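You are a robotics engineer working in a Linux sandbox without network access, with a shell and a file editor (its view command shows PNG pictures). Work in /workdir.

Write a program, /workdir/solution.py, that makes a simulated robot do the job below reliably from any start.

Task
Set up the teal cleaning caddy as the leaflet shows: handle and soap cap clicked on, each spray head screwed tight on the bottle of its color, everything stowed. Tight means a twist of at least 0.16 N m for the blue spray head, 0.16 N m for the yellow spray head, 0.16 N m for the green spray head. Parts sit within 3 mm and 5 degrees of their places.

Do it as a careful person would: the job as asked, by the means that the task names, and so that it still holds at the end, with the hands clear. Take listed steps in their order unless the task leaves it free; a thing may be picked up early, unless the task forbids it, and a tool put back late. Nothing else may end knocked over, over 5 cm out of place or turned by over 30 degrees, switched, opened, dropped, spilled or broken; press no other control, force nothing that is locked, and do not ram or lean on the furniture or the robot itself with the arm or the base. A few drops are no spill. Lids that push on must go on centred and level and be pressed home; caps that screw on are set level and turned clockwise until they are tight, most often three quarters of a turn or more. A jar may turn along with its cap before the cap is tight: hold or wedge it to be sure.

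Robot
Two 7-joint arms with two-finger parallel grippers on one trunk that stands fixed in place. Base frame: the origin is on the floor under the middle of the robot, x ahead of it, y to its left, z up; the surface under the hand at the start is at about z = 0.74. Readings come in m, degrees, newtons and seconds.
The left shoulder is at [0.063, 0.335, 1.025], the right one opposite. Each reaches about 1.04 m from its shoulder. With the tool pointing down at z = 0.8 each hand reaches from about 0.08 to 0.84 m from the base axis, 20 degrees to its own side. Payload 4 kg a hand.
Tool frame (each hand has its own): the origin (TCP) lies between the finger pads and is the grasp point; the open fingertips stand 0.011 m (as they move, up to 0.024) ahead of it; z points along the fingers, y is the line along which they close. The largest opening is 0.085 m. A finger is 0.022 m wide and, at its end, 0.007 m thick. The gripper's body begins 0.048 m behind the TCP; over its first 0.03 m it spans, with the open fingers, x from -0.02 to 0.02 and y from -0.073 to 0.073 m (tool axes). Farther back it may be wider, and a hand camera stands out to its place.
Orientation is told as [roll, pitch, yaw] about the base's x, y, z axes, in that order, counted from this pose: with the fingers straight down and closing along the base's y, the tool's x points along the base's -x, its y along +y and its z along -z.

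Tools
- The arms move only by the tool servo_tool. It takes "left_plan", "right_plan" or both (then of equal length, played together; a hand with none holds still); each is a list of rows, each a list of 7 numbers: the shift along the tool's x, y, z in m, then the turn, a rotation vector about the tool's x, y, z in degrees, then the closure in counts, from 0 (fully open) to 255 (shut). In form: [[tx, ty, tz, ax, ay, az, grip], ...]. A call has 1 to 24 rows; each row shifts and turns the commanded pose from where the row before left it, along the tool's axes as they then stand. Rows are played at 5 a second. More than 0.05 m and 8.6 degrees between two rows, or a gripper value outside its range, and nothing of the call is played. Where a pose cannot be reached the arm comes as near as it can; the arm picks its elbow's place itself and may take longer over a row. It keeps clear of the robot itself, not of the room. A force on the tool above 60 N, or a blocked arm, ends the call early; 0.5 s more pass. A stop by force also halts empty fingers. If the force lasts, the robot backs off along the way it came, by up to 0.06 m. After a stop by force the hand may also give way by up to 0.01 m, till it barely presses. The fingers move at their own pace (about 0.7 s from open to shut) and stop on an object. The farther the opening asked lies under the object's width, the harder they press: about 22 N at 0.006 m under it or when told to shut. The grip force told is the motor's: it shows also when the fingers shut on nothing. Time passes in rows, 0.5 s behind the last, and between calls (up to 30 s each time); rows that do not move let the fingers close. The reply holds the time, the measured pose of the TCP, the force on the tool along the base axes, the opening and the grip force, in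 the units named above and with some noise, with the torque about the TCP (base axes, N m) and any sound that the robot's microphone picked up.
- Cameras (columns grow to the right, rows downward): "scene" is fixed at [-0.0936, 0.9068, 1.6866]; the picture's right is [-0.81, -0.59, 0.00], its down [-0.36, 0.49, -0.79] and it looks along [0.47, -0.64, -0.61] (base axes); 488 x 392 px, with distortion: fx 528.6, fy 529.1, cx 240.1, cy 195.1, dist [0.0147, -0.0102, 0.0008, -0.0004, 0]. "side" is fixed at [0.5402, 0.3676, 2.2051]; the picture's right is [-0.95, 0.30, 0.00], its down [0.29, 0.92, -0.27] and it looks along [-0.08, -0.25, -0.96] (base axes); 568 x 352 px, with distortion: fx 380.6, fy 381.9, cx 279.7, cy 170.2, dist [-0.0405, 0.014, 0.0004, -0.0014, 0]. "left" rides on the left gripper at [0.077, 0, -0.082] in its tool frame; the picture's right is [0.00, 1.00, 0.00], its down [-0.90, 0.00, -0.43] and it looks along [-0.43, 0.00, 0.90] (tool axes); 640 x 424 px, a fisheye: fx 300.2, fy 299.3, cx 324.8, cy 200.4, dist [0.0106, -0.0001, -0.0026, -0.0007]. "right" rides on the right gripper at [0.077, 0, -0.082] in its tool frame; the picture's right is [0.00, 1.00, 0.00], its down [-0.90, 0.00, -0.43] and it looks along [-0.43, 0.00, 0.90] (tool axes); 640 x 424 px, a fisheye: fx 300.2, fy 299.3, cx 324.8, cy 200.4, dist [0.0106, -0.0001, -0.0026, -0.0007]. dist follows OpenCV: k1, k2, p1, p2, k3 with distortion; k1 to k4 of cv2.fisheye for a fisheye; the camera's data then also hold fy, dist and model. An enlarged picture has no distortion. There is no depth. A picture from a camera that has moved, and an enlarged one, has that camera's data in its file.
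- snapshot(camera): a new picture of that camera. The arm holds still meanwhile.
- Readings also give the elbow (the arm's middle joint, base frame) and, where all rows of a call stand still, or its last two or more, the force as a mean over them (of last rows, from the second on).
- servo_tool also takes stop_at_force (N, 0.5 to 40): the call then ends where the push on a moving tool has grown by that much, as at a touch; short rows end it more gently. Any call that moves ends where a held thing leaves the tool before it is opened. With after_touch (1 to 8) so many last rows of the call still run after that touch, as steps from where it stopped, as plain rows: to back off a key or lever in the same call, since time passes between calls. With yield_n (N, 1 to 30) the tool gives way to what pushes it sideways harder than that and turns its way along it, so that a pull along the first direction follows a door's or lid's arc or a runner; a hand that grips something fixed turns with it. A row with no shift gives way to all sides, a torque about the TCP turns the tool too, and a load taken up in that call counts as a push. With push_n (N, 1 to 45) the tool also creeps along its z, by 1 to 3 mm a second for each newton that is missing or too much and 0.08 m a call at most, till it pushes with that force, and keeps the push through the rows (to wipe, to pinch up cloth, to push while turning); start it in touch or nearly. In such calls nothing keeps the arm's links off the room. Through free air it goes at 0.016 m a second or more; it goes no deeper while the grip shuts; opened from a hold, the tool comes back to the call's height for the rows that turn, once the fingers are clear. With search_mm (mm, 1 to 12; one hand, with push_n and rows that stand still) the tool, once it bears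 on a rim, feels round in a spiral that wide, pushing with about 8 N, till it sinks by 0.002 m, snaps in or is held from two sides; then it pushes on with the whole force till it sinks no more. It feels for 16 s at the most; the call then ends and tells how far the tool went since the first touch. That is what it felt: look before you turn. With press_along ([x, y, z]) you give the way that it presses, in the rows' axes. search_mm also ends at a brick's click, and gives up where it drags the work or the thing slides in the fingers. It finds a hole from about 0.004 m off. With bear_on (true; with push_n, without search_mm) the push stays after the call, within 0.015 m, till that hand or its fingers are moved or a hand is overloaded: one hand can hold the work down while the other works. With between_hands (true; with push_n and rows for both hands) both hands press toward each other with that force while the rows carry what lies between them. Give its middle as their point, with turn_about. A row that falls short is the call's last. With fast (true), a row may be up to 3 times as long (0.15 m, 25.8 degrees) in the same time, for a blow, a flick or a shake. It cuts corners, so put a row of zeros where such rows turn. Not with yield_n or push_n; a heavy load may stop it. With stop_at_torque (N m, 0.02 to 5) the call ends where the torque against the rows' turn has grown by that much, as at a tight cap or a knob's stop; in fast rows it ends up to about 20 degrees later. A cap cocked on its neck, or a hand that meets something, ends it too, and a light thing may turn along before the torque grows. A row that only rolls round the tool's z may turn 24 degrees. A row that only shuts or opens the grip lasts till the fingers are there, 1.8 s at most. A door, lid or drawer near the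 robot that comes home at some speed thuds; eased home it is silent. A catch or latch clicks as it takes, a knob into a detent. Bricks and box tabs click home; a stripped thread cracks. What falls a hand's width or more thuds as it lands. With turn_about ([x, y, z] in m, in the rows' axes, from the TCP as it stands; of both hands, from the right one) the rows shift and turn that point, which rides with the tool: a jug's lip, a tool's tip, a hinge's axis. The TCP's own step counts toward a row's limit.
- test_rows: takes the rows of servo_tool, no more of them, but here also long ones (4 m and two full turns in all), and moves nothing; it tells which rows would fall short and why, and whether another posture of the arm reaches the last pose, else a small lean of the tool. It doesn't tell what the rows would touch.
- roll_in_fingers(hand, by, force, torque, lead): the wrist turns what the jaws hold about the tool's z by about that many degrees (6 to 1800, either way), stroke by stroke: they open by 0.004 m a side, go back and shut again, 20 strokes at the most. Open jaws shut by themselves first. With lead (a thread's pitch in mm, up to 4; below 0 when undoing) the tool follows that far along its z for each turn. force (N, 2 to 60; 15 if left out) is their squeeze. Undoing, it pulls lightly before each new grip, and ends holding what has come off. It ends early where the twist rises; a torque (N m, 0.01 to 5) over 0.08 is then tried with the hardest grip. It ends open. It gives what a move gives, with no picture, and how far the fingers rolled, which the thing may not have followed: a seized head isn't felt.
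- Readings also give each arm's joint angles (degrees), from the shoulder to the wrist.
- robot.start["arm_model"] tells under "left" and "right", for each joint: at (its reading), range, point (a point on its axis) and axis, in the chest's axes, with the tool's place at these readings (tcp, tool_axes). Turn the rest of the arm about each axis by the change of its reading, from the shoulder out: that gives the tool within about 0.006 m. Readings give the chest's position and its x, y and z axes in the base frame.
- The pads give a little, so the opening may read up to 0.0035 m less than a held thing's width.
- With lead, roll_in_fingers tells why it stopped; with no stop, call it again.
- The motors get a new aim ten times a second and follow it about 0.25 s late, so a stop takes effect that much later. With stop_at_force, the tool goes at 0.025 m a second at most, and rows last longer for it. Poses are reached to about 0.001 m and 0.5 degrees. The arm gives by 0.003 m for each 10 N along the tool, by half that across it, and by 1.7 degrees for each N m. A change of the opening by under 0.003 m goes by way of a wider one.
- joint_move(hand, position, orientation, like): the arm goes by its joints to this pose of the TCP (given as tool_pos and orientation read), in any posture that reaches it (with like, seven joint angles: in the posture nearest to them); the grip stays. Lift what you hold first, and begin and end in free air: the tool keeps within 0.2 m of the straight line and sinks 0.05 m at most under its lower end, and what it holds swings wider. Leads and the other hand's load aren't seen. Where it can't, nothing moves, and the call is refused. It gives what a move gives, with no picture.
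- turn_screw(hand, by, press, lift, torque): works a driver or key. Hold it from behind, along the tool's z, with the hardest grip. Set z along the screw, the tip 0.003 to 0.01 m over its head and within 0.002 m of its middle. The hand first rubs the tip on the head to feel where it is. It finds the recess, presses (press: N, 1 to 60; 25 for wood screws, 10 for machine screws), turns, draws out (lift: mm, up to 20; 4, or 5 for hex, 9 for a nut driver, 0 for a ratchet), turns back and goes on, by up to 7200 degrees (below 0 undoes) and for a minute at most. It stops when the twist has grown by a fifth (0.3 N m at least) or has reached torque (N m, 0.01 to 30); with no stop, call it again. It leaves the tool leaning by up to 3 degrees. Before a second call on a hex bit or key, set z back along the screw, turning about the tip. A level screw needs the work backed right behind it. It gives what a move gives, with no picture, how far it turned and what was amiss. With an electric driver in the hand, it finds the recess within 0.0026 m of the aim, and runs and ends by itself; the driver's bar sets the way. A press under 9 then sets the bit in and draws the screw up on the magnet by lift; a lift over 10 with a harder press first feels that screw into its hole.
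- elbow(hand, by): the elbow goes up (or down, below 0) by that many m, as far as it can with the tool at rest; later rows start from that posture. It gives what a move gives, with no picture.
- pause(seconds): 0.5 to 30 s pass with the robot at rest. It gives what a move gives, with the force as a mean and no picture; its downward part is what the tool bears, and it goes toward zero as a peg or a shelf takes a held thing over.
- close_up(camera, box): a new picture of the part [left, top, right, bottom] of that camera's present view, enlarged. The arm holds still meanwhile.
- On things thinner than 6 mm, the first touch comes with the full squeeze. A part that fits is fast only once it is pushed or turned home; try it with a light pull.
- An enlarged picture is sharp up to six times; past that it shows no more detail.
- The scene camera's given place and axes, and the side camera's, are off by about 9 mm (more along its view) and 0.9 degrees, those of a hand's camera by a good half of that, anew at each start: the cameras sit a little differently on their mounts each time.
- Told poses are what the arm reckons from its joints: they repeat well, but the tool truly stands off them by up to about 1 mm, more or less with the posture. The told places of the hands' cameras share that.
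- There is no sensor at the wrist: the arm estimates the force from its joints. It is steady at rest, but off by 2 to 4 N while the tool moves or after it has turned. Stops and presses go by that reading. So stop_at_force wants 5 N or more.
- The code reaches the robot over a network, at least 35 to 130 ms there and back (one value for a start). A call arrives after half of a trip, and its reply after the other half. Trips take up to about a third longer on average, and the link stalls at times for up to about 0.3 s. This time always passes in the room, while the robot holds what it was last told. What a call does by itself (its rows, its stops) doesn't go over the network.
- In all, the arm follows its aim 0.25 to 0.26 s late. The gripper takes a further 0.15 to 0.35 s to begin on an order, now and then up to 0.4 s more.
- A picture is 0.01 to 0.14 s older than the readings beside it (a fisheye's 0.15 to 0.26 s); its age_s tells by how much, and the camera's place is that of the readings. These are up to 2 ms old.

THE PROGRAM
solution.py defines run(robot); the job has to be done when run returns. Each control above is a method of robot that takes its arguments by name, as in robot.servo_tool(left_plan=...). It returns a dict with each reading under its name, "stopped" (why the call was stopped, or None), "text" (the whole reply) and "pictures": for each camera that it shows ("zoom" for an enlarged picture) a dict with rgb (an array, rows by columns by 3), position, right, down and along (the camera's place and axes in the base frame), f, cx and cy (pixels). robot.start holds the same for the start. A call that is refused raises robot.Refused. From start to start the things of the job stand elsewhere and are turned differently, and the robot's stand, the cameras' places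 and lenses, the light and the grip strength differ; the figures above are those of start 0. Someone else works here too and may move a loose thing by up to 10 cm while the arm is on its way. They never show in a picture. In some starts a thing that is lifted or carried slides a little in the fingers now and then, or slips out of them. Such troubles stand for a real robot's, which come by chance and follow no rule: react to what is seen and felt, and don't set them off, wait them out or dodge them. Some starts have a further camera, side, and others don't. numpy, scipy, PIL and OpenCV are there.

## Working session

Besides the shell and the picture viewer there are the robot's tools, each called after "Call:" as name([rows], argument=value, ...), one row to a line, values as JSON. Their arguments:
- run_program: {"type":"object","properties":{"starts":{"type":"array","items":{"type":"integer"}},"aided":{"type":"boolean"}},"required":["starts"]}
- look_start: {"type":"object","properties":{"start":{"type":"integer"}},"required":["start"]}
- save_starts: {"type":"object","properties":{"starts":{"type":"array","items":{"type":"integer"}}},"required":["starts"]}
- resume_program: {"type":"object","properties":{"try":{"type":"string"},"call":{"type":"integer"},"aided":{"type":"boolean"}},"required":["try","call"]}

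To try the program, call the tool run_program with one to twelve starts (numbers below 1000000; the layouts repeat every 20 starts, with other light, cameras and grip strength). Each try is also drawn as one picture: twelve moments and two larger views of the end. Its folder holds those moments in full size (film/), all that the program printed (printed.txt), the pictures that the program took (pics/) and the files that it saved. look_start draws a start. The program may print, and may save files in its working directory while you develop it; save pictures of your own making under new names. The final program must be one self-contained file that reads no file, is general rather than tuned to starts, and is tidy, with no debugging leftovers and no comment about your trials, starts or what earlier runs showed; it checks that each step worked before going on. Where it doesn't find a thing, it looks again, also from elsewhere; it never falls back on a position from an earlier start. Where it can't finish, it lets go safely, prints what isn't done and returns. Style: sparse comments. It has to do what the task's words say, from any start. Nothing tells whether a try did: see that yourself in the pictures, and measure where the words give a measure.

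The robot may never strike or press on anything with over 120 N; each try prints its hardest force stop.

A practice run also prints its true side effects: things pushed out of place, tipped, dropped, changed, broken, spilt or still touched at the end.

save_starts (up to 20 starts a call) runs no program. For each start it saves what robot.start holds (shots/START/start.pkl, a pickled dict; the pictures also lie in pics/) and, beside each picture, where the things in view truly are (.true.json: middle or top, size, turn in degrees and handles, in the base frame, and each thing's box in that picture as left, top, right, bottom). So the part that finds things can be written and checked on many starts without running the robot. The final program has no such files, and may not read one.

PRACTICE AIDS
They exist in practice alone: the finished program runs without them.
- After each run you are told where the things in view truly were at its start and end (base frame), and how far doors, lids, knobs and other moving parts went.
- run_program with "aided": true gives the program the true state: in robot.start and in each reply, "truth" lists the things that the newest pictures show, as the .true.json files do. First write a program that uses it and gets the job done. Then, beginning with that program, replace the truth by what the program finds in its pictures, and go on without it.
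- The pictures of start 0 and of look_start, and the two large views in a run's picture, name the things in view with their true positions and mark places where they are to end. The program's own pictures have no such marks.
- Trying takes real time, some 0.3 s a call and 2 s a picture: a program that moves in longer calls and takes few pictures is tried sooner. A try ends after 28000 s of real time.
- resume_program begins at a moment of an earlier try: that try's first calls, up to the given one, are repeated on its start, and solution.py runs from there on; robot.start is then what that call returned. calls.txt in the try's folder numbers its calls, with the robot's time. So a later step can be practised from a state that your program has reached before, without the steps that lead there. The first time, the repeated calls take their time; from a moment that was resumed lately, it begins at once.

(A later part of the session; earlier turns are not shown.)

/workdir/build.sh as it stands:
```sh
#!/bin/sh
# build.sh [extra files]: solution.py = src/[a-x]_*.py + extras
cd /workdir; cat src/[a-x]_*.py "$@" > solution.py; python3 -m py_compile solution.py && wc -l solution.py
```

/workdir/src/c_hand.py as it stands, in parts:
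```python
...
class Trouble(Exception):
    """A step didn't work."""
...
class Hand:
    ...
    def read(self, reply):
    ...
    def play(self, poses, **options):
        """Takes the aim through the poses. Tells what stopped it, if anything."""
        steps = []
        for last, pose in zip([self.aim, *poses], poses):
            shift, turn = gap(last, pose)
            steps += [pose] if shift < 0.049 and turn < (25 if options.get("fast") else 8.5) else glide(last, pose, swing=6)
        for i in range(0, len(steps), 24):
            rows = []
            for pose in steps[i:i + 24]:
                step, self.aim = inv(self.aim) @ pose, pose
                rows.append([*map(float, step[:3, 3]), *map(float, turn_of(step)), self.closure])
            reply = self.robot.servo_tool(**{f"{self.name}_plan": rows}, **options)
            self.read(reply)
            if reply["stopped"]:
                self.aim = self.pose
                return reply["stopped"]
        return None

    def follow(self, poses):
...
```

```bash
cd /workdir; cat src/d_plan.py src/z_debug.py
```

```text
# ---------------------------------------------------------------- grasps and routes

def from_above(height, cost=0.0, shift=0, turn=0):
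    """A grip: a frame at the fingertips, with z back toward the hand and y along the jaws, and its cost."""
    return [(spin(turn) @ frame((shift / 1000, 0, height / 1000)), cost)]


def from_side(height, depth, turns=(0,), rolls=(0, 180), cost=1.5):
    side = frame((-depth / 1000, 0, height / 1000), (0, 90, 0))
    return [(spin(turn) @ side @ spin(roll), cost) for turn in turns for roll in rolls]


GRIPS = {
    "handle": from_above(139) + from_above(139, 1, 36) + from_above(139, 1, -36) + from_side(151.5, 4.5, (90,), (90, -90)),
    "bottle": from_above(117) + from_side(128, 11) + from_side(75, 13, cost=1.8) + from_side(25, 13, cost=4),
    "head": (from_above(28) + from_above(28, turn=180) + from_side(40, 5) + from_side(47, -15, (180,))
             + from_side(53, 7, (90, -90), cost=4) + from_side(9, 9, (90, -90), cost=4)),
    "box": (from_above(75) + from_above(85, 0.3) + from_above(76, 0.2, 18) + from_above(76, 0.2, -18)
            + from_above(78, 0.8, turn=90) + from_above(86, 1.1, turn=90) + from_side(80, -15) + from_side(80, 8, (90,))
            + from_side(30, 8, (90,), cost=4)),
    "eraser": (from_above(74, turn=90) + from_above(74, 0.2) + from_above(83, 0.3, turn=90) + from_above(82, 0.6, 12, 90)
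               + from_above(82, 0.6, -12, 90) + from_side(78, 6) + from_side(78, -5, (90,)) + from_side(25, 6, cost=4)),
    "soap": from_above(55) + from_above(90, 0.3) + from_side(68, 11) + from_side(20, 11, cost=4),
    "cap": from_above(4) + from_side(14, 8) + from_side(10, 8, rolls=(90, -90), cost=4),
    "roll": from_above(72) + from_above(81, 0.3) + from_side(80, 11) + from_side(25, 11, cost=4),
    "brush": from_above(60) + from_above(80, 0.4) + from_side(74, 11) + from_side(20, 9, cost=4),
}
PITCHES = range(-56, 57, 8)
NOZZLE_SWING = 115
HOVER = 0.025
CARRYING = (0.83, 0.865, 0.9, 0.93, 0.96, 1.03)

Place = collections.namedtuple("Place", "host seat entry")
Plan = collections.namedtuple("Plan", "hand tool grasp width opening")


def kind(name):
    return name.split()[-1]


def place_of(name):
    """Where a part belongs: on what, at which pose on that, and how far above this pose it first meets it."""
    if kind(name) == "head":
        return Place(name.replace("head", "bottle"), frame(UP * 0.127), 0.109)
    if name == "soap cap":
        return Place("soap", frame(UP * 0.090), 0.012)
    x, y = {**ROUND_WELLS, **SQUARE_WELLS}[name][:2]
    return Place("caddy", frame((x / 1000, y / 1000, FLOOR)), 0.056 if name == "handle" else DECK - FLOOR)


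def seatings(thing, host):
    """The poses at which the thing may be set in its place, each with a cost."""
    seat = host.pose @ place_of(thing.name).seat
    if kind(thing.name) == "head":
        return [((nozzle / 150) ** 2, seat @ spin(nozzle - 90)) for nozzle in range(-105, 106, 15)]
    return [(0, seat @ spin(turn)) for turn in range(0, 360, thing.shape.repeat or 15)]


def grasp_on(shape, grip, pitch):
    """The tool's pose in the thing's frame, and the thing's width between the pads."""
    skin, lean = carry(inv(grip), shape.skin), np.radians(pitch)
    bite = min(0.016, skin[:, 2].max() / 2)
    tips = frame(UP * (bite * np.cos(lean) + 0.008 * abs(np.sin(lean)))) @ DOWN @ frame(turn=(0, pitch, 0)) @ frame(UP * bite)
    x, y, z = carry(inv(tips), skin[skin[:, 2] > 0.002]).T
    between = np.sort(y[(abs(x) < 0.011) & (abs(z + 0.0185) < 0.0185)])
    between = min(np.split(between, np.flatnonzero(np.diff(between) > 0.02) + 1), key=lambda part: abs(part.mean()))
    width = np.ptp(between)
    return grip @ tips @ frame((0, between.min() + width / 2, -finger_reach(width))), width


def hand_skin(opening):
    return gripper_shape(round(1000 * min(opening, FULL_OPENING))).skin


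def way_out(tool):
    """The way along which an open hand leaves a thing: upward, as far as the lean of the jaws allows."""
    jaws = tool[:3, 1]
    return -tool[:3, 2] if abs(jaws[2]) > 0.7 else unit(UP - jaws[2] * jaws)


def backed(tool, by):
    return frame(by * way_out(tool)) @ tool


def hover_over(thing, tool):
    """How far the hand backs from the pose until its fingertips are clear of the thing."""
    return ((carry(thing.pose, thing.shape.corners) - carry(tool, UP * 0.024)) @ way_out(tool)).max() + HOVER


def lift_for(points, things, wanted=0.002):
    """How far the points have to rise to be free of the things."""
    return next((rise for rise in np.arange(0, 0.13, 0.004) if clearance(points + UP * rise, things, wanted) >= wanted), 0.13)


def room(tool, opening, things, backs=(0, 0.025, 0.05, 0.085, 0.12, 0.16), enough=0.012):
    """How much room the hand has at that pose and on its way to it."""
    for back in backs:
        enough = clearance(carry(backed(tool, back), hand_skin(opening)), things, enough) if enough > 0 else enough
    return enough


def crowding(free):
    return np.inf if free < 0.0005 else 3 * (1 - free / 0.012) ** 3 + 0.3 * (1 - free / 0.012)


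def strain(hand, tool, rise):
    """The cost of reaching a pose and the one that far above it."""
    lean = angle_between(tool[:3, 2], -UP)
    if lean > 100:
        return np.inf
    slack, roll = min(hand.slack(tool), hand.slack(raised(tool, rise))), abs(hand.posture(tool)[2])
    if slack < 0.002 or roll > MOST_ROLL:
        return np.inf
    wrist = (roll / MOST_ROLL) ** 6 + (roll / 400) ** 2 + lean / 120 + (lean / 50) ** 2
    return max(0, 1 - slack / 0.03) ** 2 + wrist + 2 * max(0, -hand.side * tool[1, 3]) + 3 * tool[2, 1] ** 2


def hidden(tool, thing, pose, others):
    """The share of the thing at that pose which the others hide from the hand's camera."""
    points, eye = carry(pose, thing.shape.points[:40]), carry(tool, CAMERA)
    return (cast(eye, points, others)[0] < norm(points - eye, axis=1) - 0.002).mean()


def cheapest(options, further):
    """The best of the options (cost, choice), with the dearer part of the cost worked out only as needed."""
    best = np.inf, None
    for cost, choice in sorted(options, key=lambda option: option[0]):
        if cost >= best[0]:
            break
        more, result = further(choice)
        best = min(best, (cost + more, result), key=lambda option: option[0])
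    return best


def reachings(hand, grasp, goals, entry):
    return [(cost + strain(hand, goal @ grasp, entry + 0.012), goal) for cost, goal in goals]


def best_goal(options, thing, grasp, width, others):
    def further(goal):
        above = raised(goal, 0.03)
        return crowding(room(goal @ grasp, width + 0.002, others)) + hidden(above @ grasp, thing, above, others), goal

    return cheapest(options, further)


def plan_move(hands, thing, goals, entry, lift, others):
    """Chooses the hand and the grasp that take a thing best to one of the goals. Gives the cost with them."""
    yields = kind(thing.name) == "head" and thing.tilt < 5  # a hanging head turns into line with the jaws
    turns = (0, 12, -12, 24, -24, 35, -35) if yields else np.arange(0, 360, thing.shape.repeat or 15)

    def take(tool, width):
        cost, opening = min((crowding(room(tool, width + play, others)) + cost, min(width + play, FULL_OPENING))
                            for play, cost in ((0.03, 0), (0.012, 0.3)))
        if room(tool, opening, [thing], enough=0.001) < 0.001:
            return np.inf, None
        return cost + hidden(backed(tool, 0.04), thing, thing.pose, others), (tool, opening)

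    def complete(choice):
        hand, grasp, width, starts, ends, least = choice
        first, start = cheapest(starts, lambda tool: take(tool, width))
        if not start:
            return np.inf, None
        return first + best_goal(ends, thing, grasp, width, others)[0] - least, Plan(hand, start[0], grasp, width, start[1])

    options = []
    for (grip, cost), pitch in itertools.product(GRIPS[kind(thing.name)], PITCHES):
        grasp, width = grasp_on(thing.shape, grip, pitch)
        tools = [thing.pose @ spin(turn) @ grasp for turn in turns]
        for hand in hands if width < FULL_OPENING - 0.003 else ():
            starts = [(strain(hand, tool, max(lift, 0.04)) + yields * (turn / 25) ** 2, tool) for turn, tool in zip(turns, tools)]
            least = min(cost for cost, _ in starts)
            if np.isfinite(least):
                ends = reachings(hand, grasp, goals, entry)
                least += min((cost for cost, _ in ends), default=np.inf)
                options.append((cost + least, (hand, grasp, width, starts, ends, least)))
    return cheapest(options, complete)


def nozzle_turn(head, bottle):
    """How far the nozzle points away from outward, anticlockwise."""
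    return wrap(bearing_of((inv(bottle.pose) @ head.pose)[:, 0]) + 90)


def plan_turning(hands, head, bottle, others):
    """Chooses the grasp that lets the head swing widest about its bottle. Gives it with the swing's ends."""
    now, body = nozzle_turn(head, bottle), head.shape.skin[head.shape.skin[:, 2] > -0.015]
    beside = [thing for thing in others if thing is not bottle]

    def swing(hand, grasp, clear):
        ends = []
        for step in (-5, 5):
            end = now
            while abs(end + step) <= max(NOZZLE_SWING, abs(end)):
                pose = head.pose @ spin(end + step - now)
                if not (hand.reaches(raised(pose @ grasp, 0.005)) and clear(pose)):
                    break
                end += step
            ends.append(end)
        return 60 / (ends[1] - ends[0] + 1) * 4 + max(ends[0], -ends[1], 0) / 20, ends

    def complete(choice):
        hand, grasp, width, least = choice
        points = np.r_[body, carry(grasp, hand_skin(width))] - 0.006 * UP
        cost, ends = swing(hand, grasp, lambda pose: clearance(carry(pose, points), beside, 0.003) >= 0.003)
        plan = Plan(hand, head.pose @ grasp, grasp, width, width + 0.016)
        return cost - least + crowding(room(plan.tool, plan.opening, others)), (plan, ends)

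    options = []
    for hand, turn, pitch in itertools.product(hands, (0, 180), PITCHES):
        grasp, width = grasp_on(head.shape, frame(UP * 0.0205) @ spin(turn), pitch)  # the fingertips bear on the collar
        tool = head.pose @ grasp
        if np.isfinite(strain(hand, tool, 0.04)):
            least = swing(hand, grasp, lambda pose: True)[0]
            options.append((least + abs(pitch) / 30 + 2 * max(0, -hand.side * tool[1, 3]), (hand, grasp, width, least)))
    return cheapest(options, complete)


def facing(target, away, height, bearing):
    """The pose at which the camera looks at the target, along that bearing and from that far off."""
    eye = np.r_[(target - away * spin(bearing)[:3, 0])[:2], height]
    lean = frame(turn=(0, 20 - angle_between(target - eye, -UP), 0))
    return frame(eye, (0, 0, bearing)) @ lean @ DOWN @ frame(-CAMERA)


def plan_route(hand, goal, things):
    """A way to the goal: up, across and down. A load goes no higher than it needs to."""
    body = hand_skin(max(hand.width, FULL_OPENING * (1 - hand.closure / 255)))
    if hand.load:
        body = np.r_[body, carry(inv(hand.grasp), hand.load.shape.skin)]

    def climb(pose, height):
        rise = max(0, height - carry(pose, body)[:, 2].min())
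        return [hand.within_reach(raised(pose, by)) for by in np.linspace(0, rise, int(rise / 0.035) + 2)[1:]]

    best = -np.inf, None
    for height in CARRYING if hand.load else (0.955, 1.03, 0.92, 0.89, 0.86):
        up, down = climb(hand.aim, height), climb(goal, height)[::-1]
        legs = up, [climb(pose, height)[-1] for pose in hand.glide_round(up[-1], down[0])], down[1:] + [goal]
        spare, last = 1, hand.aim
        for leg, margin in zip(legs, (0.008, 0.022, 0.008)):
            for pose in leg:
                for between in glide(last, pose, stride=0.015, swing=4) if spare > best[0] else ():
                    wanted = min(margin, 0.4 * gap(between, hand.aim)[0], 0.4 * gap(between, goal)[0])
                    if wanted > 0.002:
                        spare = min(spare, clearance(carry(between, body), things, wanted) / wanted)
                last = pose
        if spare > best[0] + 0.05:
            best = spare, [pose for leg in legs for pose in leg + leg[-1:]][:-1]
        if best[0] > 0.95:
            break
    if best[0] < 0.12:
        raise Trouble(f"no clear way for the {hand.name} hand")
    return best[1]


# ======== development only ========
import copy, pickle, time, traceback, base64
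LOG = open('log.txt', 'w')
np.set_printoptions(suppress=True, linewidth=200, precision=1)
TRUE={'caddy':'cleaning caddy','leaflet':'leaflet','handle':'caddy handle','dryer box':'dryer sheet box','soap':'soap bottle','bag roll':'trash bag roll','eraser':'eraser pad','brush':'scrub brush','soap cap':'soap cap','stand':'drying stand','holder':'slotted holder'}
for _c in COLOURS: TRUE[_c+' head']=_c+' spray head'; TRUE[_c+' bottle']=_c+' spray bottle'
class Spy:
    def __init__(s, robot, n=0):
        s.r, s.start, s.Refused, s.n, s.t, s.last = robot, robot.start, robot.Refused, n, 0, robot.start
        s.truth = {t['name']: t for t in robot.start.get('truth', [])}; s.looks = []; s.held = []; s.now = dict(s.truth)
    def __getattr__(s, name):
        def call(**kw):
            try: rep = getattr(s.r, name)(**kw)
            except s.Refused as e:
                log('REFUSED', name, str(e)[:200]); raise
            s.n += 1; s.t = rep.get('time_s', s.t)
            if s.t - s.start.get('time_s', 0) > globals().get('CAP', 1700): raise TimeoutError('dev time cap')
            if 'left_tool_pos' in rep: s.last = rep
            if name == 'snapshot':
                s.now = {t['name']: t for t in rep.get('truth', [])}
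                held = [TRUE[h.load.name] for h in JOB.hands if h.load]
                for k, t in s.now.items():
                    o = s.truth.get(k)
                    if o and k not in held and k not in s.held and (norm(np.subtract(o['centre'], t['centre'])) > 0.004 or abs(o['tilt'] - t['tilt']) > 4):
                        log('  TRUTH', k, 'moved', 1000 * np.subtract(t['centre'], o['centre']), 'yaw', round(wrap(t['yaw'] - o['yaw'])), 'tilt', t['tilt'])
                s.truth.update(s.now); s.held = held
            if rep.get('stopped'): log('  stopped:', str(rep['stopped']).replace('the force on the tool changed by as much as was asked','touch').split('; the commanded')[0][:170])
            if rep.get('heard'): log('  heard:', rep['heard'])
            return rep
        return call
SPY = JOB = None
def log(*a): print('%4d %5.0f' % (SPY.n, SPY.t), *a, file=LOG, flush=True)
def err(thing):
    t = getattr(SPY, 'now', SPY.truth).get(TRUE.get(thing.name))
    if not t: return ''
    rp = thing.shape.repeat
    return 'err %s yaw %.1f tilt %.1f/%s' % (1000 * (thing.middle - t['centre']), (bearing_of(thing.pose[:, 0]) - t['yaw'] + rp / 2) % rp - rp / 2 if rp else 0, thing.tilt, t['tilt'])
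def show(a):
    if isinstance(a, (Thing, Hand)): return a.name
    if isinstance(a, (float, np.floating)): return '%.4g' % a
    if isinstance(a, np.ndarray): return str(1000 * a[:3, 3]) if a.shape == (4, 4) else '~'
    if isinstance(a, Plan): return '%s pitch %.0f w %.0f open %.0f roll %.0f' % (a.hand.name, angle_between(a.tool[:3, 2], -UP), 1000 * a.width, 1000 * a.opening, a.hand.posture(a.tool)[2])
    if isinstance(a, tuple) and len(a) < 4: return '(' + ' '.join(map(show, a)) + ')'
    return str(a) if isinstance(a, (str, int, bool, np.bool_, np.integer, type(None))) else '~'
def trace(owner, name, before=False, extra=None, args=True):
    d = owner if isinstance(owner, dict) else owner.__dict__
    if name not in d: return
    f = d[name]
    def g(*a, **k):
        words = ' '.join(w for w in map(show, a) if w != '~') if args else ''
        if before: log(name.upper(), words)
        was = {id(x): x.pose.copy() for x in a if isinstance(x, Thing)}
        if isinstance(a[-1], Hand) or len(a) > 1 and isinstance(a[1], Hand): was['grasp'] = a[1].grasp.copy()
        r = f(*a, **k)
        if not before: log(' ', name, words, '->', show(r), extra(a, was) if extra else '')
        return r
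    owner.__setitem__(name, g) if isinstance(owner, dict) else setattr(owner, name, g)
def moved(a, was):
    t = a[1]; d = inv(was[id(t)]) @ t.pose
    return 'by %s %.1f %s' % (1000 * (t.place - was[id(t)][:3, 3]), turn_of(d)[2], err(t))
def slid(a, was):
    h = a[1]; d = inv(h.grasp) @ was['grasp']
    return '%s base %s turn %s %s' % (h.load.name, 1000 * (inv(h.grasp)[:3, 3] - inv(was['grasp'])[:3, 3]), turn_of(d), err(h.load)) if h.load else ''
def state(h): return 'z %.1f ' % (1000 * h.pose[2, 3]) + 'lag %s w %.1f/%.0f F %s' % (1000 * (h.pose[:3, 3] - h.aim[:3, 3]), 1000 * h.width, h.squeeze, np.array(SPY.last[h.name + '_contact_force']))
def dump():
    sc = JOB.scene
    return dict(n=SPY.n, hands=[{k: (v.name if isinstance(v, Thing) else v) for k, v in h.__dict__.items() if k not in ('robot', 'held')} for h in JOB.hands],
                job={k: (v.name if isinstance(v, Hand) else copy.deepcopy(v)) for k, v in JOB.__dict__.items() if k not in ('robot', 'scene', 'hands', 'views', 'survey')},
                things=sc and {k: t.pose.copy() for k, t in sc.things.items()}, seats=sc and {k: (h.name, s) for k, (h, s) in sc.seats.items()},
                table=sc and sc.table.shape.corners, lost=sc and set(sc.lost), fast=sc and set(sc.fast), racked=sc and {k: (h.name, s) for k, (h, s) in sc.racked.items()}, truth=getattr(SPY, 'now', SPY.truth))
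_look = Hand.look
def look(h):
    v = _look(h); SPY.looks.append(dict(dump(), hand=h.name, lens={k: x for k, x in v.lens.items() if k != 'rgb'})); return v
Hand.look = look
STEPS = []
for _n in ('make_room', 'unhem', 'straighten', 'fit', 'tighten', 'click', 'check', 'search_for'):
    if _n in Job.__dict__:
        def _w(self, *a, _f=Job.__dict__[_n], _n=_n):
            STEPS.append(((_n, *map(show, a)), dump())); pickle.dump((STEPS, SPY.looks), open('state.pkl', 'wb')); return _f(self, *a)
        _w.__name__ = _n; setattr(Job, _n, _w)
for _n in ('make_room', 'unhem', 'straighten', 'fit', 'tighten', 'click', 'park', 'recover', 'find', 'set_aside', 'check', 'release', 'lower', 'look_all_over'): trace(Job, _n, True)
trace(Job, 'inspect', extra=slid); trace(Job, 'check_load', extra=lambda a, w: err(a[1].load)); trace(Scene, 'measure', extra=moved)
trace(Scene, 'seek', extra=lambda a, w: err(a[0].things[a[1]]) if a[1] in a[0].things else '')
trace(Scene, 'note', extra=lambda a, w: 'seated %s fast %s' % (a[1].name in a[0].seats, a[1].name in a[0].fast)); trace(globals(), 'search_fallen'); trace(globals(), 'slide_of'); trace(globals(), 'search'); trace(globals(), 'plan_move'); trace(globals(), 'plan_turning')
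for _n in ('feel', 'press', 'jaws'): trace(Hand, _n, extra=lambda a, w: state(a[0]))
trace(Job, 'stroke', extra=lambda a, w: 'z %.1f ' % (1000 * a[1].load.place[2]) + state(a[1]) if a[1].load else '')
trace(Job, 'travel', extra=lambda a, w: str(np.array(a[1].joints).round()))
_init = Trouble.__init__
def _trouble(s, *a): log('TROUBLE', *a); Exception.__init__(s, *a)
Trouble.__init__ = _trouble
RESUME = globals().get('RESUME')
def restore(st, robot):
    job = Job.__new__(Job); job.robot = robot; job.hands = []
    slab = Thing('table', frame(UP * TABLE), Shape(Piece('any', 1000 * st['table'], True), spacing=0.03))
    ft = globals()['find_table']; globals()['find_table'] = lambda v: slab
    sc = job.scene = Scene([]); globals()['find_table'] = ft
    sc.things = {k: Thing(k, p) for k, p in st['things'].items()}; sc.lost, sc.fast = st['lost'], st['fast']
    sc.seats, sc.racked = ({k: (sc.things[h], s) for k, (h, s) in st[w].items()} for w in ('seats', 'racked'))
    for d in st['hands']:
        h = Hand.__new__(Hand); h.__dict__.update(d); h.robot = robot; h.held = None; h.load = h.load and sc.things[h.load]; job.hands.append(h)
    job.__dict__.update(st['job']); job.busy = next((h for h in job.hands if h.name == job.busy), None)
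    return job
_jinit = Job.__init__
def _ji(self, robot):
    global JOB
    JOB = self
    if RESUME:
        self.__dict__.update(restore(pickle.loads(base64.b64decode(RESUME)), robot).__dict__); self.survey = lambda: None
    else: _jinit(self, robot)
Job.__init__ = _ji
_dump = dump
def dump():
    d = _dump(); d['job'].pop('survey', None); return d
_run = run
def run(robot):
    global SPY
    SPY = Spy(robot, pickle.loads(base64.b64decode(RESUME))['n'] if RESUME else 0); t0 = time.process_time()
    try: _run(SPY)
    except Exception: log('CRASH', traceback.format_exc()); print('CRASH')
    log('END cpu %.0f' % (time.process_time() - t0)); pickle.dump((STEPS, SPY.looks), open('state.pkl', 'wb'))
```

```bash
cd /workdir; cat dev/ed.py; python3 - <<'E'
import re
p='src/c_hand.py'; s=open(p).read()
old='''            reply = self.robot.servo_tool(**{f"{self.name}_plan": rows}, **options)
            self.read(reply)
'''
new='''            try:
                reply = self.robot.servo_tool(**{f"{self.name}_plan": rows}, **options)
            except self.robot.Refused as refusal:
                self.aim = self.pose
                raise Trouble(str(refusal)) from None
            self.read(reply)
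'''
assert old in s; open(p,'w').write(s.replace(old,new))
E
sh build.sh src/z_debug.py; python3 dev/undef.py
```

```text
def edit(path):
    global s,P
    P='/workdir/src/'+path; s=open(P).read()
def swap(start,end,new):
    global s
    a=s.index(start); b=s.index(end,a) if end else len(s); s=s[:a]+new+s[b:]; open(P,'w').write(s)
def sub(a,b):
    global s
    assert a in s,a
    s=s.replace(a,b); open(P,'w').write(s)
2108 solution.py
unused local sight {'weight'}
unused local match {'total'}
unused []
attrs {'entry', 'opening', 'host'}
long [735, 759, 930, 1083, 1112, 1191, 1385, 1466, 1479, 1483, 1497, 1630, 1752]
```

Call:
run_program(starts=[74,75,77,78,79,70,71,83], aided=true)

```text
start 74: the program ran to its end; ended at 941 s after 464 calls; force stops 0; side effects: none; picture: runs/031_start74/film.png
truly, at the start (base frame, m): cleaning caddy middle [0.54, 0.037, 0.77], turned -89.0 degrees; blue spray bottle middle [0.423, 0.288, 0.808], turned 48.0 degrees; yellow spray bottle middle [0.684, 0.066, 0.808], turned -76.0 degrees; green spray bottle middle [0.391, 0.169, 0.808], turned -143.0 degrees; dryer sheet box middle [0.497, -0.498, 0.79], turned 71.0 degrees; eraser pad middle [0.409, -0.181, 0.787], turned -115.0 degrees; soap bottle middle [0.434, -0.377, 0.791], turned 99.0 degrees; trash bag roll middle [0.572, -0.204, 0.787], turned 24.0 degrees; scrub brush middle [0.684, -0.052, 0.789], turned -38.0 degrees; caddy handle middle [0.556, -0.317, 0.826], turned 4.0 degrees; blue spray head middle [0.546, 0.351, 0.84], turned -80.0 degrees; yellow spray head middle [0.63, 0.366, 0.84], turned -80.0 degrees; green spray head middle [0.713, 0.381, 0.84], turned -80.0 degrees; soap cap middle [0.827, -0.284, 0.75], turned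 -153.0 degrees; slotted holder middle [0.556, -0.316, 0.758], turned -86.0 degrees
truly, at the end (base frame, m): cleaning caddy middle [0.541, 0.037, 0.77], turned -89.0 degrees; blue spray bottle middle [0.586, 0.12, 0.812], turned 37.0 degrees; yellow spray bottle middle [0.587, 0.037, 0.812], turned -68.0 degrees; green spray bottle middle [0.589, -0.044, 0.812], turned 141.0 degrees; dryer sheet box middle [0.49, 0.128, 0.794], turned -89.0 degrees; eraser pad middle [0.49, 0.065, 0.791], turned -89.0 degrees; soap bottle middle [0.49, 0.019, 0.795], turned 129.0 degrees; trash bag roll middle [0.491, -0.027, 0.791], turned 70.0 degrees; scrub brush middle [0.493, -0.072, 0.793], turned 37.0 degrees; caddy handle middle [0.541, 0.037, 0.825], turned 91.0 degrees; blue spray head middle [0.599, 0.121, 0.845], turned -176.0 degrees; yellow spray head middle [0.6, 0.036, 0.845], turned 177.0 degrees; green spray head middle [0.603, -0.044, 0.845], turned -179.0 degrees; soap cap middle [0.49, 0.019, 0.844], turned -123.0 degrees
The caddy is set up.

start 75: the program ran to its end; ended at 869 s after 447 calls; force stops 0; side effects: none; picture: runs/031_start75/film.png
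truly, at the start (base frame, m): cleaning caddy middle [0.536, 0.031, 0.77], turned -84.0 degrees; blue spray bottle middle [0.36, 0.117, 0.808], turned 178.0 degrees; yellow spray bottle middle [0.382, 0.222, 0.808], turned -109.0 degrees; green spray bottle middle [0.324, 0.365, 0.808], turned 39.0 degrees; dryer sheet box middle [0.554, -0.21, 0.79], turned -6.0 degrees; eraser pad middle [0.414, -0.195, 0.787], turned -14.0 degrees; soap bottle middle [0.34, -0.22, 0.791], turned 114.0 degrees; trash bag roll middle [0.572, -0.152, 0.787], turned 70.0 degrees; scrub brush middle [0.562, -0.328, 0.789], turned 71.0 degrees; caddy handle middle [0.525, -0.422, 0.826], turned 9.0 degrees; blue spray head middle [0.454, 0.372, 0.84], turned -80.0 degrees; yellow spray head middle [0.538, 0.386, 0.84], turned -80.0 degrees; green spray head middle [0.622, 0.4, 0.84], turned -80.0 degrees; soap cap middle [0.481, -0.287, 0.75], turned 159.0 degrees; drying stand middle [0.54, 0.373, 0.8], turned -80.0 degrees
truly, at the end (base frame, m): cleaning caddy middle [0.538, 0.031, 0.77], turned -85.0 degrees; blue spray bottle middle [0.579, 0.117, 0.812], turned -162.0 degrees; yellow spray bottle middle [0.587, 0.034, 0.812], turned -109.0 degrees; green spray bottle middle [0.594, -0.047, 0.812], turned -6.0 degrees; dryer sheet box middle [0.481, 0.117, 0.794], turned -85.0 degrees; eraser pad middle [0.487, 0.055, 0.791], turned -85.0 degrees; soap bottle middle [0.49, 0.009, 0.795], turned 134.0 degrees; trash bag roll middle [0.495, -0.037, 0.791], turned 120.0 degrees; scrub brush middle [0.499, -0.08, 0.793], turned 151.0 degrees; caddy handle middle [0.538, 0.031, 0.825], turned 95.0 degrees; blue spray head middle [0.592, 0.119, 0.845], turned -174.0 degrees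; yellow spray head middle [0.6, 0.036, 0.845], turned -174.0 degrees; green spray head middle [0.607, -0.046, 0.845], turned -175.0 degrees; soap cap middle [0.49, 0.009, 0.844], turned 164.0 degrees; drying stand middle [0.54, 0.373, 0.8], turned -80.0 degrees; slotted holder middle [0.525, -0.421, 0.758], turned -81.0 degrees
The caddy is set up.

start 77: the program ran to its end; ended at 944 s after 457 calls; force stops 0; side effects: none; picture: runs/031_start77/film.png
truly, at the start (base frame, m): cleaning caddy middle [0.533, -0.11, 0.77], turned -87.0 degrees; blue spray bottle middle [0.557, 0.377, 0.808], turned 10.0 degrees; yellow spray bottle middle [0.599, 0.155, 0.808], turned 62.0 degrees; green spray bottle middle [0.337, 0.068, 0.808], turned 29.0 degrees; dryer sheet box middle [0.387, -0.218, 0.79], turned -123.0 degrees; eraser pad middle [0.355, -0.385, 0.787], turned -16.0 degrees; soap bottle middle [0.439, 0.091, 0.791], turned -8.0 degrees; trash bag roll middle [0.729, -0.38, 0.787], turned 113.0 degrees; scrub brush middle [0.659, -0.37, 0.789], turned -79.0 degrees; caddy handle middle [0.548, -0.532, 0.826], turned -9.0 degrees; blue spray head middle [0.381, 0.287, 0.84], turned -95.0 degrees; yellow spray head middle [0.466, 0.28, 0.84], turned -95.0 degrees; green spray head middle [0.55, 0.272, 0.84], turned -95.0 degrees; soap cap middle [0.531, -0.304, 0.75], turned -31.0 degrees; drying stand middle [0.464, 0.266, 0.8], turned -95.0 degrees
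truly, at the end (base frame, m): cleaning caddy middle [0.535, -0.109, 0.77], turned -88.0 degrees; blue spray bottle middle [0.578, -0.025, 0.812], turned -34.0 degrees; yellow spray bottle middle [0.582, -0.107, 0.812], turned 95.0 degrees; green spray bottle middle [0.584, -0.188, 0.812], turned 11.0 degrees; dryer sheet box middle [0.482, -0.02, 0.794], turned -89.0 degrees; eraser pad middle [0.484, -0.08, 0.791], turned -88.0 degrees; soap bottle middle [0.485, -0.127, 0.795], turned -21.0 degrees; trash bag roll middle [0.488, -0.174, 0.791], turned 176.0 degrees; scrub brush middle [0.489, -0.218, 0.793], turned -2.0 degrees; caddy handle middle [0.535, -0.109, 0.825], turned 92.0 degrees; blue spray head middle [0.592, -0.024, 0.845], turned -177.0 degrees; yellow spray head middle [0.595, -0.106, 0.845], turned -177.0 degrees; green spray head middle [0.597, -0.188, 0.845], turned -178.0 degrees; soap cap middle [0.485, -0.127, 0.844], turned -73.0 degrees; slotted holder middle [0.548, -0.53, 0.758], turned -99.0 degrees
The caddy is set up.

start 78: the program ran to its end; ended at 1717 s after 828 calls; force stops 0; side effects: kit brush on the floor; picture: runs/031_start78/film.png
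truly, at the start (base frame, m): cleaning caddy middle [0.611, -0.085, 0.77], turned -90.0 degrees; blue spray bottle middle [0.543, 0.098, 0.808], turned 69.0 degrees; yellow spray bottle middle [0.819, 0.265, 0.808], turned -91.0 degrees; green spray bottle middle [0.465, -0.238, 0.808], turned -172.0 degrees; dryer sheet box middle [0.591, -0.388, 0.79], turned 128.0 degrees; eraser pad middle [0.658, -0.274, 0.787], turned -46.0 degrees; soap bottle middle [0.445, -0.067, 0.791], turned 151.0 degrees; trash bag roll middle [0.537, -0.306, 0.787], turned 116.0 degrees; scrub brush middle [0.756, -0.376, 0.789], turned 8.0 degrees; caddy handle middle [0.602, -0.496, 0.826], turned 1.0 degrees; blue spray head middle [0.539, 0.224, 0.84], turned -72.0 degrees; yellow spray head middle [0.62, 0.251, 0.84], turned -72.0 degrees; green spray head middle [0.7, 0.278, 0.84], turned -72.0 degrees; soap cap middle [0.599, -0.613, 0.75], turned -47.0 degrees; drying stand middle [0.624, 0.238, 0.8], turned -72.0 degrees
truly, at the end (base frame, m): cleaning caddy middle [0.612, -0.089, 0.77], turned -91.0 degrees; blue spray bottle middle [0.661, -0.006, 0.812], turned 62.0 degrees; yellow spray bottle middle [0.66, -0.089, 0.812], turned -87.0 degrees; green spray bottle middle [0.658, -0.17, 0.812], turned 76.0 degrees; dryer sheet box middle [0.562, 0.003, 0.794], turned -91.0 degrees; eraser pad middle [0.562, -0.059, 0.791], turned -91.0 degrees; soap bottle middle [0.562, -0.105, 0.795], turned 150.0 degrees; trash bag roll middle [0.561, -0.151, 0.791], turned 175.0 degrees; scrub brush middle [0.419, -0.095, 0.016], turned 107.0 degrees; caddy handle middle [0.612, -0.089, 0.825], turned 89.0 degrees; blue spray head middle [0.674, -0.006, 0.845], turned 180.0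 degrees; yellow spray head middle [0.673, -0.089, 0.845], turned 180.0 degrees; green spray head middle [0.672, -0.17, 0.845], turned 180.0 degrees; soap cap middle [0.502, -0.4, 0.75], turned -19.0 degrees; drying stand middle [0.621, 0.244, 0.8], turned -78.0 degrees; slotted holder middle [0.601, -0.496, 0.758], turned -88.0 degrees
CRASH

start 79: the program ran to its end; ended at 1493 s after 617 calls; force stops 0; side effects: kit brush on the floor; picture: runs/031_start79/film.png
truly, at the start (base frame, m): cleaning caddy middle [0.549, 0.015, 0.77], turned -175.0 degrees; blue spray bottle middle [0.4, 0.232, 0.808], turned -100.0 degrees; yellow spray bottle middle [0.686, 0.232, 0.808], turned -96.0 degrees; green spray bottle middle [0.591, 0.203, 0.808], turned -144.0 degrees; dryer sheet box middle [0.436, -0.159, 0.79], turned -89.0 degrees; eraser pad middle [0.64, -0.129, 0.787], turned 123.0 degrees; soap bottle middle [0.622, -0.295, 0.791], turned 99.0 degrees; trash bag roll middle [0.496, -0.295, 0.787], turned 3.0 degrees; scrub brush middle [0.517, -0.41, 0.789], turned -33.0 degrees; caddy handle middle [0.647, -0.477, 0.826], turned -2.0 degrees; blue spray head middle [0.456, 0.374, 0.84], turned -97.0 degrees; yellow spray head middle [0.541, 0.364, 0.84], turned -97.0 degrees; green spray head middle [0.625, 0.353, 0.84], turned -97.0 degrees; soap cap middle [0.577, -0.221, 0.75], turned -9.0 degrees; drying stand middle [0.539, 0.351, 0.8], turned -97.0 degrees
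truly, at the end (base frame, m): cleaning caddy middle [0.55, 0.014, 0.77], turned -175.0 degrees; blue spray bottle middle [0.637, -0.026, 0.812], turned -159.0 degrees; yellow spray bottle middle [0.554, -0.031, 0.812], turned -157.0 degrees; green spray bottle middle [0.473, -0.038, 0.812], turned 162.0 degrees; dryer sheet box middle [0.636, 0.072, 0.794], turned 5.0 degrees; eraser pad middle [0.576, 0.065, 0.791], turned -175.0 degrees; soap bottle middle [0.53, 0.062, 0.795], turned 179.0 degrees; trash bag roll middle [0.483, 0.058, 0.791], turned -21.0 degrees; scrub brush middle [0.197, -0.479, 0.016], turned -20.0 degrees; caddy handle middle [0.55, 0.014, 0.825], turned 5.0 degrees; blue spray head middle [0.638, -0.039, 0.845], turned 95.0 degrees; yellow spray head middle [0.555, -0.044, 0.845], turned 95.0 degrees; green spray head middle [0.474, -0.052, 0.845], turned 96.0 degrees; soap cap middle [0.53, 0.062, 0.844], turned 41.0 degrees; drying stand middle [0.539, 0.351, 0.8], turned -97.0 degrees
Not done: brush.

start 70: the program ran to its end; ended at 1332 s after 655 calls; force stops 0; side effects: none; picture: runs/031_start70/film.png
truly, at the start (base frame, m): cleaning caddy middle [0.622, 0.007, 0.77], turned 88.0 degrees; blue spray bottle middle [0.591, 0.293, 0.808], turned 61.0 degrees; yellow spray bottle middle [0.425, 0.244, 0.808], turned 173.0 degrees; green spray bottle middle [0.533, 0.193, 0.808], turned -91.0 degrees; dryer sheet box middle [0.605, -0.417, 0.79], turned 179.0 degrees; eraser pad middle [0.579, -0.193, 0.787], turned 60.0 degrees; soap bottle middle [0.471, 0.097, 0.791], turned 67.0 degrees; trash bag roll middle [0.47, 0.015, 0.787], turned -122.0 degrees; scrub brush middle [0.653, -0.211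, 0.789], turned 177.0 degrees; caddy handle middle [0.616, -0.324, 0.826], turned -10.0 degrees; blue spray head middle [0.582, 0.407, 0.84], turned -83.0 degrees; yellow spray head middle [0.666, 0.418, 0.84], turned -83.0 degrees; green spray head middle [0.75, 0.428, 0.84], turned -83.0 degrees; soap cap middle [0.484, -0.185, 0.75], turned -110.0 degrees; slotted holder middle [0.617, -0.322, 0.758], turned -100.0 degrees
truly, at the end (base frame, m): cleaning caddy middle [0.638, -0.02, 0.77], turned 86.0 degrees; blue spray bottle middle [0.586, -0.098, 0.812], turned 39.0 degrees; yellow spray bottle middle [0.592, -0.016, 0.812], turned -160.0 degrees; green spray bottle middle [0.596, 0.066, 0.812], turned -95.0 degrees; dryer sheet box middle [0.605, -0.417, 0.79], turned 179.0 degrees; eraser pad middle [0.579, -0.193, 0.787], turned 60.0 degrees; soap bottle middle [0.471, 0.097, 0.791], turned 68.0 degrees; trash bag roll middle [0.47, 0.015, 0.787], turned -122.0 degrees; scrub brush middle [0.653, -0.211, 0.789], turned 177.0 degrees; caddy handle middle [0.638, -0.02, 0.825], turned 86.0 degrees; blue spray head middle [0.573, -0.098, 0.845], turned -4.0 degrees; yellow spray head middle [0.578, -0.016, 0.845], turned -3.0 degrees; green spray head middle [0.59, 0.077, 0.851], turned -64.0 degrees; soap cap middle [0.484, -0.185, 0.75], turned -110.0 degrees
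Stopped: the left hand fell short by 0.015 m and 8 degrees.
Not done: green head, dryer box, eraser, soap, soap cap, bag roll, brush.

start 71: the program ran to its end; ended at 868 s after 458 calls; force stops 0; side effects: none; picture: runs/031_start71/film.png
truly, at the start (base frame, m): cleaning caddy middle [0.556, 0.108, 0.77], turned -94.0 degrees; blue spray bottle middle [0.813, 0.468, 0.808], turned -49.0 degrees; yellow spray bottle middle [0.401, 0.124, 0.808], turned -21.0 degrees; green spray bottle middle [0.579, 0.357, 0.808], turned -178.0 degrees; dryer sheet box middle [0.739, -0.168, 0.79], turned -137.0 degrees; eraser pad middle [0.433, -0.101, 0.787], turned 126.0 degrees; soap bottle middle [0.439, -0.203, 0.791], turned -178.0 degrees; trash bag roll middle [0.547, -0.404, 0.787], turned 27.0 degrees; scrub brush middle [0.699, -0.02, 0.789], turned -85.0 degrees; caddy handle middle [0.534, -0.294, 0.826], turned 0.0 degrees; blue spray head middle [0.475, 0.463, 0.84], turned -88.0 degrees; yellow spray head middle [0.56, 0.466, 0.84], turned -88.0 degrees; green spray head middle [0.645, 0.468, 0.84], turned -88.0 degrees; soap cap middle [0.663, -0.111, 0.75], turned -136.0 degrees; slotted holder middle [0.534, -0.293, 0.758], turned -90.0 degrees; drying stand middle [0.56, 0.453, 0.8], turned -88.0 degrees
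truly, at the end (base frame, m): cleaning caddy middle [0.558, 0.108, 0.77], turned -94.0 degrees; blue spray bottle middle [0.611, 0.186, 0.812], turned -71.0 degrees; yellow spray bottle middle [0.605, 0.103, 0.812], turned -10.0 degrees; green spray bottle middle [0.601, 0.023, 0.812], turned 162.0 degrees; dryer sheet box middle [0.515, 0.203, 0.794], turned -94.0 degrees; eraser pad middle [0.51, 0.142, 0.791], turned 86.0 degrees; soap bottle middle [0.506, 0.095, 0.795], turned -167.0 degrees; trash bag roll middle [0.505, 0.049, 0.791], turned 99.0 degrees; scrub brush middle [0.501, 0.004, 0.793], turned -88.0 degrees; caddy handle middle [0.558, 0.108, 0.825], turned 86.0 degrees; blue spray head middle [0.624, 0.186, 0.845], turned 177.0 degrees; yellow spray head middle [0.618, 0.102, 0.845], turned 176.0 degrees; green spray head middle [0.615, 0.022, 0.845], turned 176.0 degrees; soap cap middle [0.506, 0.095, 0.844], turned -140.0 degrees; drying stand middle [0.56, 0.453, 0.8], turned -88.0 degrees; slotted holder middle [0.533, -0.294, 0.758], turned -90.0 degrees
The caddy is set up.

start 83: the program ran to its end; ended at 1191 s after 593 calls; force stops 0; side effects: none; picture: runs/031_start83/film.png
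truly, at the start (base frame, m): cleaning caddy middle [0.535, 0.052, 0.77], turned -156.0 degrees; blue spray bottle middle [0.856, 0.3, 0.808], turned -46.0 degrees; yellow spray bottle middle [0.582, 0.255, 0.808], turned -124.0 degrees; green spray bottle middle [0.479, 0.252, 0.808], turned -7.0 degrees; dryer sheet box middle [0.482, -0.189, 0.79], turned 86.0 degrees; eraser pad middle [0.422, -0.275, 0.787], turned 79.0 degrees; soap bottle middle [0.56, -0.132, 0.791], turned 169.0 degrees; trash bag roll middle [0.4, -0.219, 0.787], turned 63.0 degrees; scrub brush middle [0.639, -0.121, 0.789], turned -178.0 degrees; caddy handle middle [0.512, -0.367, 0.826], turned -4.0 degrees; blue spray head middle [0.474, 0.397, 0.84], turned -95.0 degrees; yellow spray head middle [0.559, 0.389, 0.84], turned -95.0 degrees; green spray head middle [0.643, 0.381, 0.84], turned -95.0 degrees; soap cap middle [0.543, -0.518, 0.75], turned 146.0 degrees; drying stand middle [0.558, 0.376, 0.8], turned -95.0 degrees; slotted holder middle [0.512, -0.366, 0.758], turned -94.0 degrees
truly, at the end (base frame, m): cleaning caddy middle [0.536, 0.051, 0.77], turned -156.0 degrees; blue spray bottle middle [0.63, 0.041, 0.812], turned 61.0 degrees; yellow spray bottle middle [0.554, 0.009, 0.812], turned -169.0 degrees; green spray bottle middle [0.48, -0.024, 0.812], turned -42.0 degrees; dryer sheet box middle [0.599, 0.134, 0.794], turned -156.0 degrees; eraser pad middle [0.542, 0.109, 0.791], turned -156.0 degrees; soap bottle middle [0.499, 0.091, 0.795], turned -108.0 degrees; trash bag roll middle [0.457, 0.07, 0.791], turned 87.0 degrees; scrub brush middle [0.418, 0.053, 0.793], turned 178.0 degrees; caddy handle middle [0.536, 0.051, 0.825], turned 24.0 degrees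; blue spray head middle [0.635, 0.029, 0.845], turned 114.0 degrees; yellow spray head middle [0.56, -0.003, 0.845], turned 114.0 degrees; green spray head middle [0.485, -0.036, 0.845], turned 114.0 degrees; soap cap middle [0.499, 0.091, 0.844], turned -114.0 degrees; drying stand middle [0.558, 0.376, 0.8], turned -95.0 degrees; slotted holder middle [0.512, -0.367, 0.758], turned -93.0 degrees
The caddy is set up.
```

```bash
cd /workdir; cat dev/lg.sh; sh dev/lg.sh 031 'TROUBLE|CRASH|REFUSED|thud|pop|crack' | cut -c1-170
```

```text
#!/bin/sh
# lg.sh RUNPREFIX [pattern]: the notable lines of the logs
for d in /workdir/runs/$1*; do echo "== $(basename $d)"; grep -E "${2:-TROUBLE|TRUTH|CRASH|REFUSED|END|FIND|Error}" $d/log.txt | cut -c1-${W:-170} | sed -E 's/ +/ /g' | head -${N:-25}; done
== 031_start70
 262 568 heard: thud
 262 568 TROUBLE stopped in row 24 (left hand): the held thing left the tool; the commanded pose is now the measured one
 262 568 TROUBLE the green head isn't where it was
 282 622 TROUBLE the green head is hemmed in
 357 825 TROUBLE the green head has slid
 397 925 TROUBLE the left hand fell short by 0.030 m and 14 degrees
 400 928 TROUBLE the left hand fell short by 0.029 m and 12 degrees
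 403 932 TROUBLE the left hand fell short by 0.026 m and 12 degrees
 406 935 TROUBLE the left hand fell short by 0.023 m and 11 degrees
 409 939 TROUBLE the left hand fell short by 0.022 m and 10 degrees
 412 943 TROUBLE the left hand fell short by 0.020 m and 10 degrees
 415 947 TROUBLE the left hand fell short by 0.018 m and 9 degrees
 418 952 TROUBLE the left hand fell short by 0.016 m and 9 degrees
 421 956 TROUBLE the left hand fell short by 0.015 m and 8 degrees
 424 960 TROUBLE the left hand fell short by 0.015 m and 8 degrees
 427 964 TROUBLE the left hand fell short by 0.015 m and 8 degrees
 430 968 TROUBLE the left hand fell short by 0.015 m and 8 degrees
 433 971 TROUBLE the left hand fell short by 0.015 m and 8 degrees
 436 974 TROUBLE the left hand fell short by 0.015 m and 8 degrees
 439 978 TROUBLE the left hand fell short by 0.015 m and 8 degrees
 442 981 TROUBLE the left hand fell short by 0.015 m and 8 degrees
 445 984 TROUBLE the left hand fell short by 0.015 m and 8 degrees
 448 987 TROUBLE the left hand fell short by 0.015 m and 8 degrees
 451 993 TROUBLE the left hand fell short by 0.015 m and 8 degrees
 454 999 TROUBLE the left hand fell short by 0.015 m and 8 degrees
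== 031_start71
== 031_start74
== 031_start75
== 031_start77
== 031_start78
 30 95 TROUBLE the handle has slid
 61 148 TROUBLE the handle didn't go in
 429 860 TROUBLE the soap cap isn't where it was
 477 958 TROUBLE the soap cap didn't go in
 510 1008 TROUBLE the soap cap didn't go in
 542 1057 TROUBLE the soap cap didn't go in
 573 1105 TROUBLE the soap cap didn't go in
 608 1158 TROUBLE the soap cap didn't go in
 643 1211 TROUBLE the soap cap didn't go in
 696 1309 TROUBLE stopped in row 14 (right hand): the held thing left the tool; the commanded pose is now the measured one
 696 1309 TROUBLE the brush isn't where it was
 745 1445 heard: thud, thud, thud
 745 1445 TROUBLE stopped in row 11 (right hand): the held thing left the tool; the commanded pose is now the measured one
 745 1445 TROUBLE the brush isn't where it was
 816 1670 TROUBLE the brush isn't where it was
 828 1717 CRASH Traceback (most recent call last):
== 031_start79
 340 736 TROUBLE the eraser has slid
 457 942 heard: thud, thud, thud, thud
 457 942 TROUBLE stopped in row 14 (right hand): the held thing left the tool; the commanded pose is now the measured one
 457 942 TROUBLE the brush isn't where it was
== 031_start83
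 54 130 heard: thud
 54 130 TROUBLE stopped in row 14 (left hand): the held thing left the tool; the commanded pose is now the measured one
 54 130 TROUBLE the blue bottle isn't where it was
 129 275 TROUBLE stopped in row 1 (left hand): the held thing left the tool; the commanded pose is now the measured one
 129 275 TROUBLE the green bottle isn't where it was
 370 770 TROUBLE the eraser has slid
 460 923 TROUBLE stopped in row 3 (right hand): the held thing left the tool; the commanded pose is now the measured one
 460 923 TROUBLE the bag roll isn't where it was
 482 979 TROUBLE the bag roll has slid
 520 1044 TROUBLE the brush has slid
 537 1072 TROUBLE the brush has slid
 554 1100 TROUBLE the brush has slid
```

```bash
cd /workdir; awk '$1>=440 && $1<=480' runs/031_start79/log.txt | cut -c1-190 | sed -E 's/ +/ /g' | head -60
```

```text
 442 914 stopped: stopped in row 11 (right hand): touch
 442 914 feel right [480.6 59.1 836.1] -> True z 840.1 lag [0. 0. 0.] w 33.6/41 F [0.1 0.3 2.1]
 443 914 RELEASE right caddy [ 63. -50. 4.]
 444 916 jaws right 0.0406 -> None z 840.1 lag [ 0. -0.1 0. ] w 40.3/0 F [0.4 0.3 2.1]
 446 918 measure caddy -> (0.6234 111) by [-0. -0. -0.] -0.0 err [-0.9 -0.3 -1.2] yaw -0.3 tilt 0.0/0
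 446 918 measure bag roll -> (0.3246 108) by [0. 0. 0.] 0.0 err [-0.8 0.3 -0.7] yaw 0.0 tilt 0.0/0
 446 918 FIT brush
 446 918 plan_move brush 0.036 0.02 -> (0.4837 right pitch 8 w 34 open 64 roll -7) 
 448 928 travel right [ 516.5 -410.3 886.8] -> None [ -5. 26. 6. 106. -4. 40. -2.]
 449 928 measure brush 0.3 -> (0.5255 46) by [-1.1 0.5 -0. ] 0.0 err [-0.6 -0.1 -0. ] yaw 0.0 tilt 0.0/0
 451 932 feel right [ 515.4 -409.8 824.2] 10 -> False z 823.6 lag [-0.7 0.4 -0.6] w 64.3/0 F [ 0.6 -0.3 1. ]
 453 933 measure brush 0.3 -> (0.6044 78) by [-0.4 0.2 -0. ] -0.0 err [-1. 0.1 -0. ] yaw 0.0 tilt 0.0/0
 454 936 jaws right 0 -> None z 823.7 lag [-0.7 0.3 -0.5] w 33.6/41 F [ 0.6 -0.9 0.3]
 457 942 stopped: stopped in row 14 (right hand): the held thing left the tool
 457 942 heard: thud, thud, thud, thud
 457 942 TROUBLE stopped in row 14 (right hand): the held thing left the tool; the commanded pose is now the measured one
 457 942 RECOVER 
 457 942 TROUBLE the brush isn't where it was
 458 943 jaws right 0.012 -> None z 1044.0 lag [ 0.9 -3.5 0. ] w 12.0/0 F [-0.3 -1.1 0.1]
 460 946 FIND brush
 461 949 travel right [ 528.4 -186.3 1063.5] -> None [14. 28. -6. 66. 2. 90. -4.]
 463 954 travel right [ 433.4 -131.5 1063.5] -> None [ 12. 18. -26. 83. 12. 82. 66.]
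 466 961 travel right [ 473.6 -281.2 1063.5] -> None [ 10. 15. 9. 85. -6. 80. -76.]
 467 961 measure caddy -> (0.4831 329) by [0.6 0.2 0.1] 0.5 err [-0.3 -0.1 -1. ] yaw 0.2 tilt 0.0/0
 467 961 measure handle -> (0.6349 152) by [-0.5 -0.4 0. ] -0.5 err [-0.9 -0.4 -1.5] yaw -0.3 tilt 0.0/0
 467 961 measure blue head -> (0.6718 155) by [-0.2 -2. 0.2] -2.0 err [-0.9 -0.1 -0.1] yaw -1.2 tilt 0.0/0
 467 961 measure yellow head -> (0.6004 232) by [-0. 1.1 0.4] 0.1 err [-0.7 0.6 -0.2] yaw 0.4 tilt 0.0/0
 467 961 measure green head -> (0.595 211) by [-0.2 1.1 0.3] 0.1 err [ 0.1 0.6 -0.2] yaw -0.2 tilt 0.0/0
 467 961 measure dryer box -> (0.5361 50) by [ 2.3 -0.2 0.1] 1.0 err [ 1.1 0. -0.7] yaw 1.0 tilt 0.0/0
 467 961 measure bag roll -> (0.1194 20) by [0. 0. 0.] -0.0 err [-0.6 0. -0.5] yaw 0.0 tilt 0.0/0
 467 961 measure eraser -> (0.5419 30) by [1. 0.5 0. ] 2.2 err [-0. 0.1 -0.5] yaw 2.1 tilt 0.0/0
 467 961 measure soap cap -> (0.1467 14) by [0. 0. 0.] 0.0 err [-0.4 -0.5 -1.1] yaw 0.0 tilt 0.0/0
 467 961 search brush [ 0. 0. 740.] -> (brush 0.09134) 
 467 961 search_fallen brush -> (brush 0.1754) 
 467 961 seek brush -> False err [256.5 272.7 993.3] yaw 0.0 tilt 4.9/87
 467 961 LOOK_ALL_OVER 
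 468 974 travel right [ 627.5 -380. 1063.5] -> None [ -6. 42. -3. 43. 2. 100. 4.]
 471 980 travel right [ 550. -457.5 1063.5] -> None [ -8. 28. 16. 66. -11. 88. -67.]
 474 986 travel right [ 604.8 -54.8 1063.5] -> None [ 26. 48. 3. 31. -6. 103. -70.]
 477 996 travel right [ 472.5 0. 1063.5] -> None [ 17. 34. -45. 65. 27. 86. 123.]
 478 996 PARK right
```

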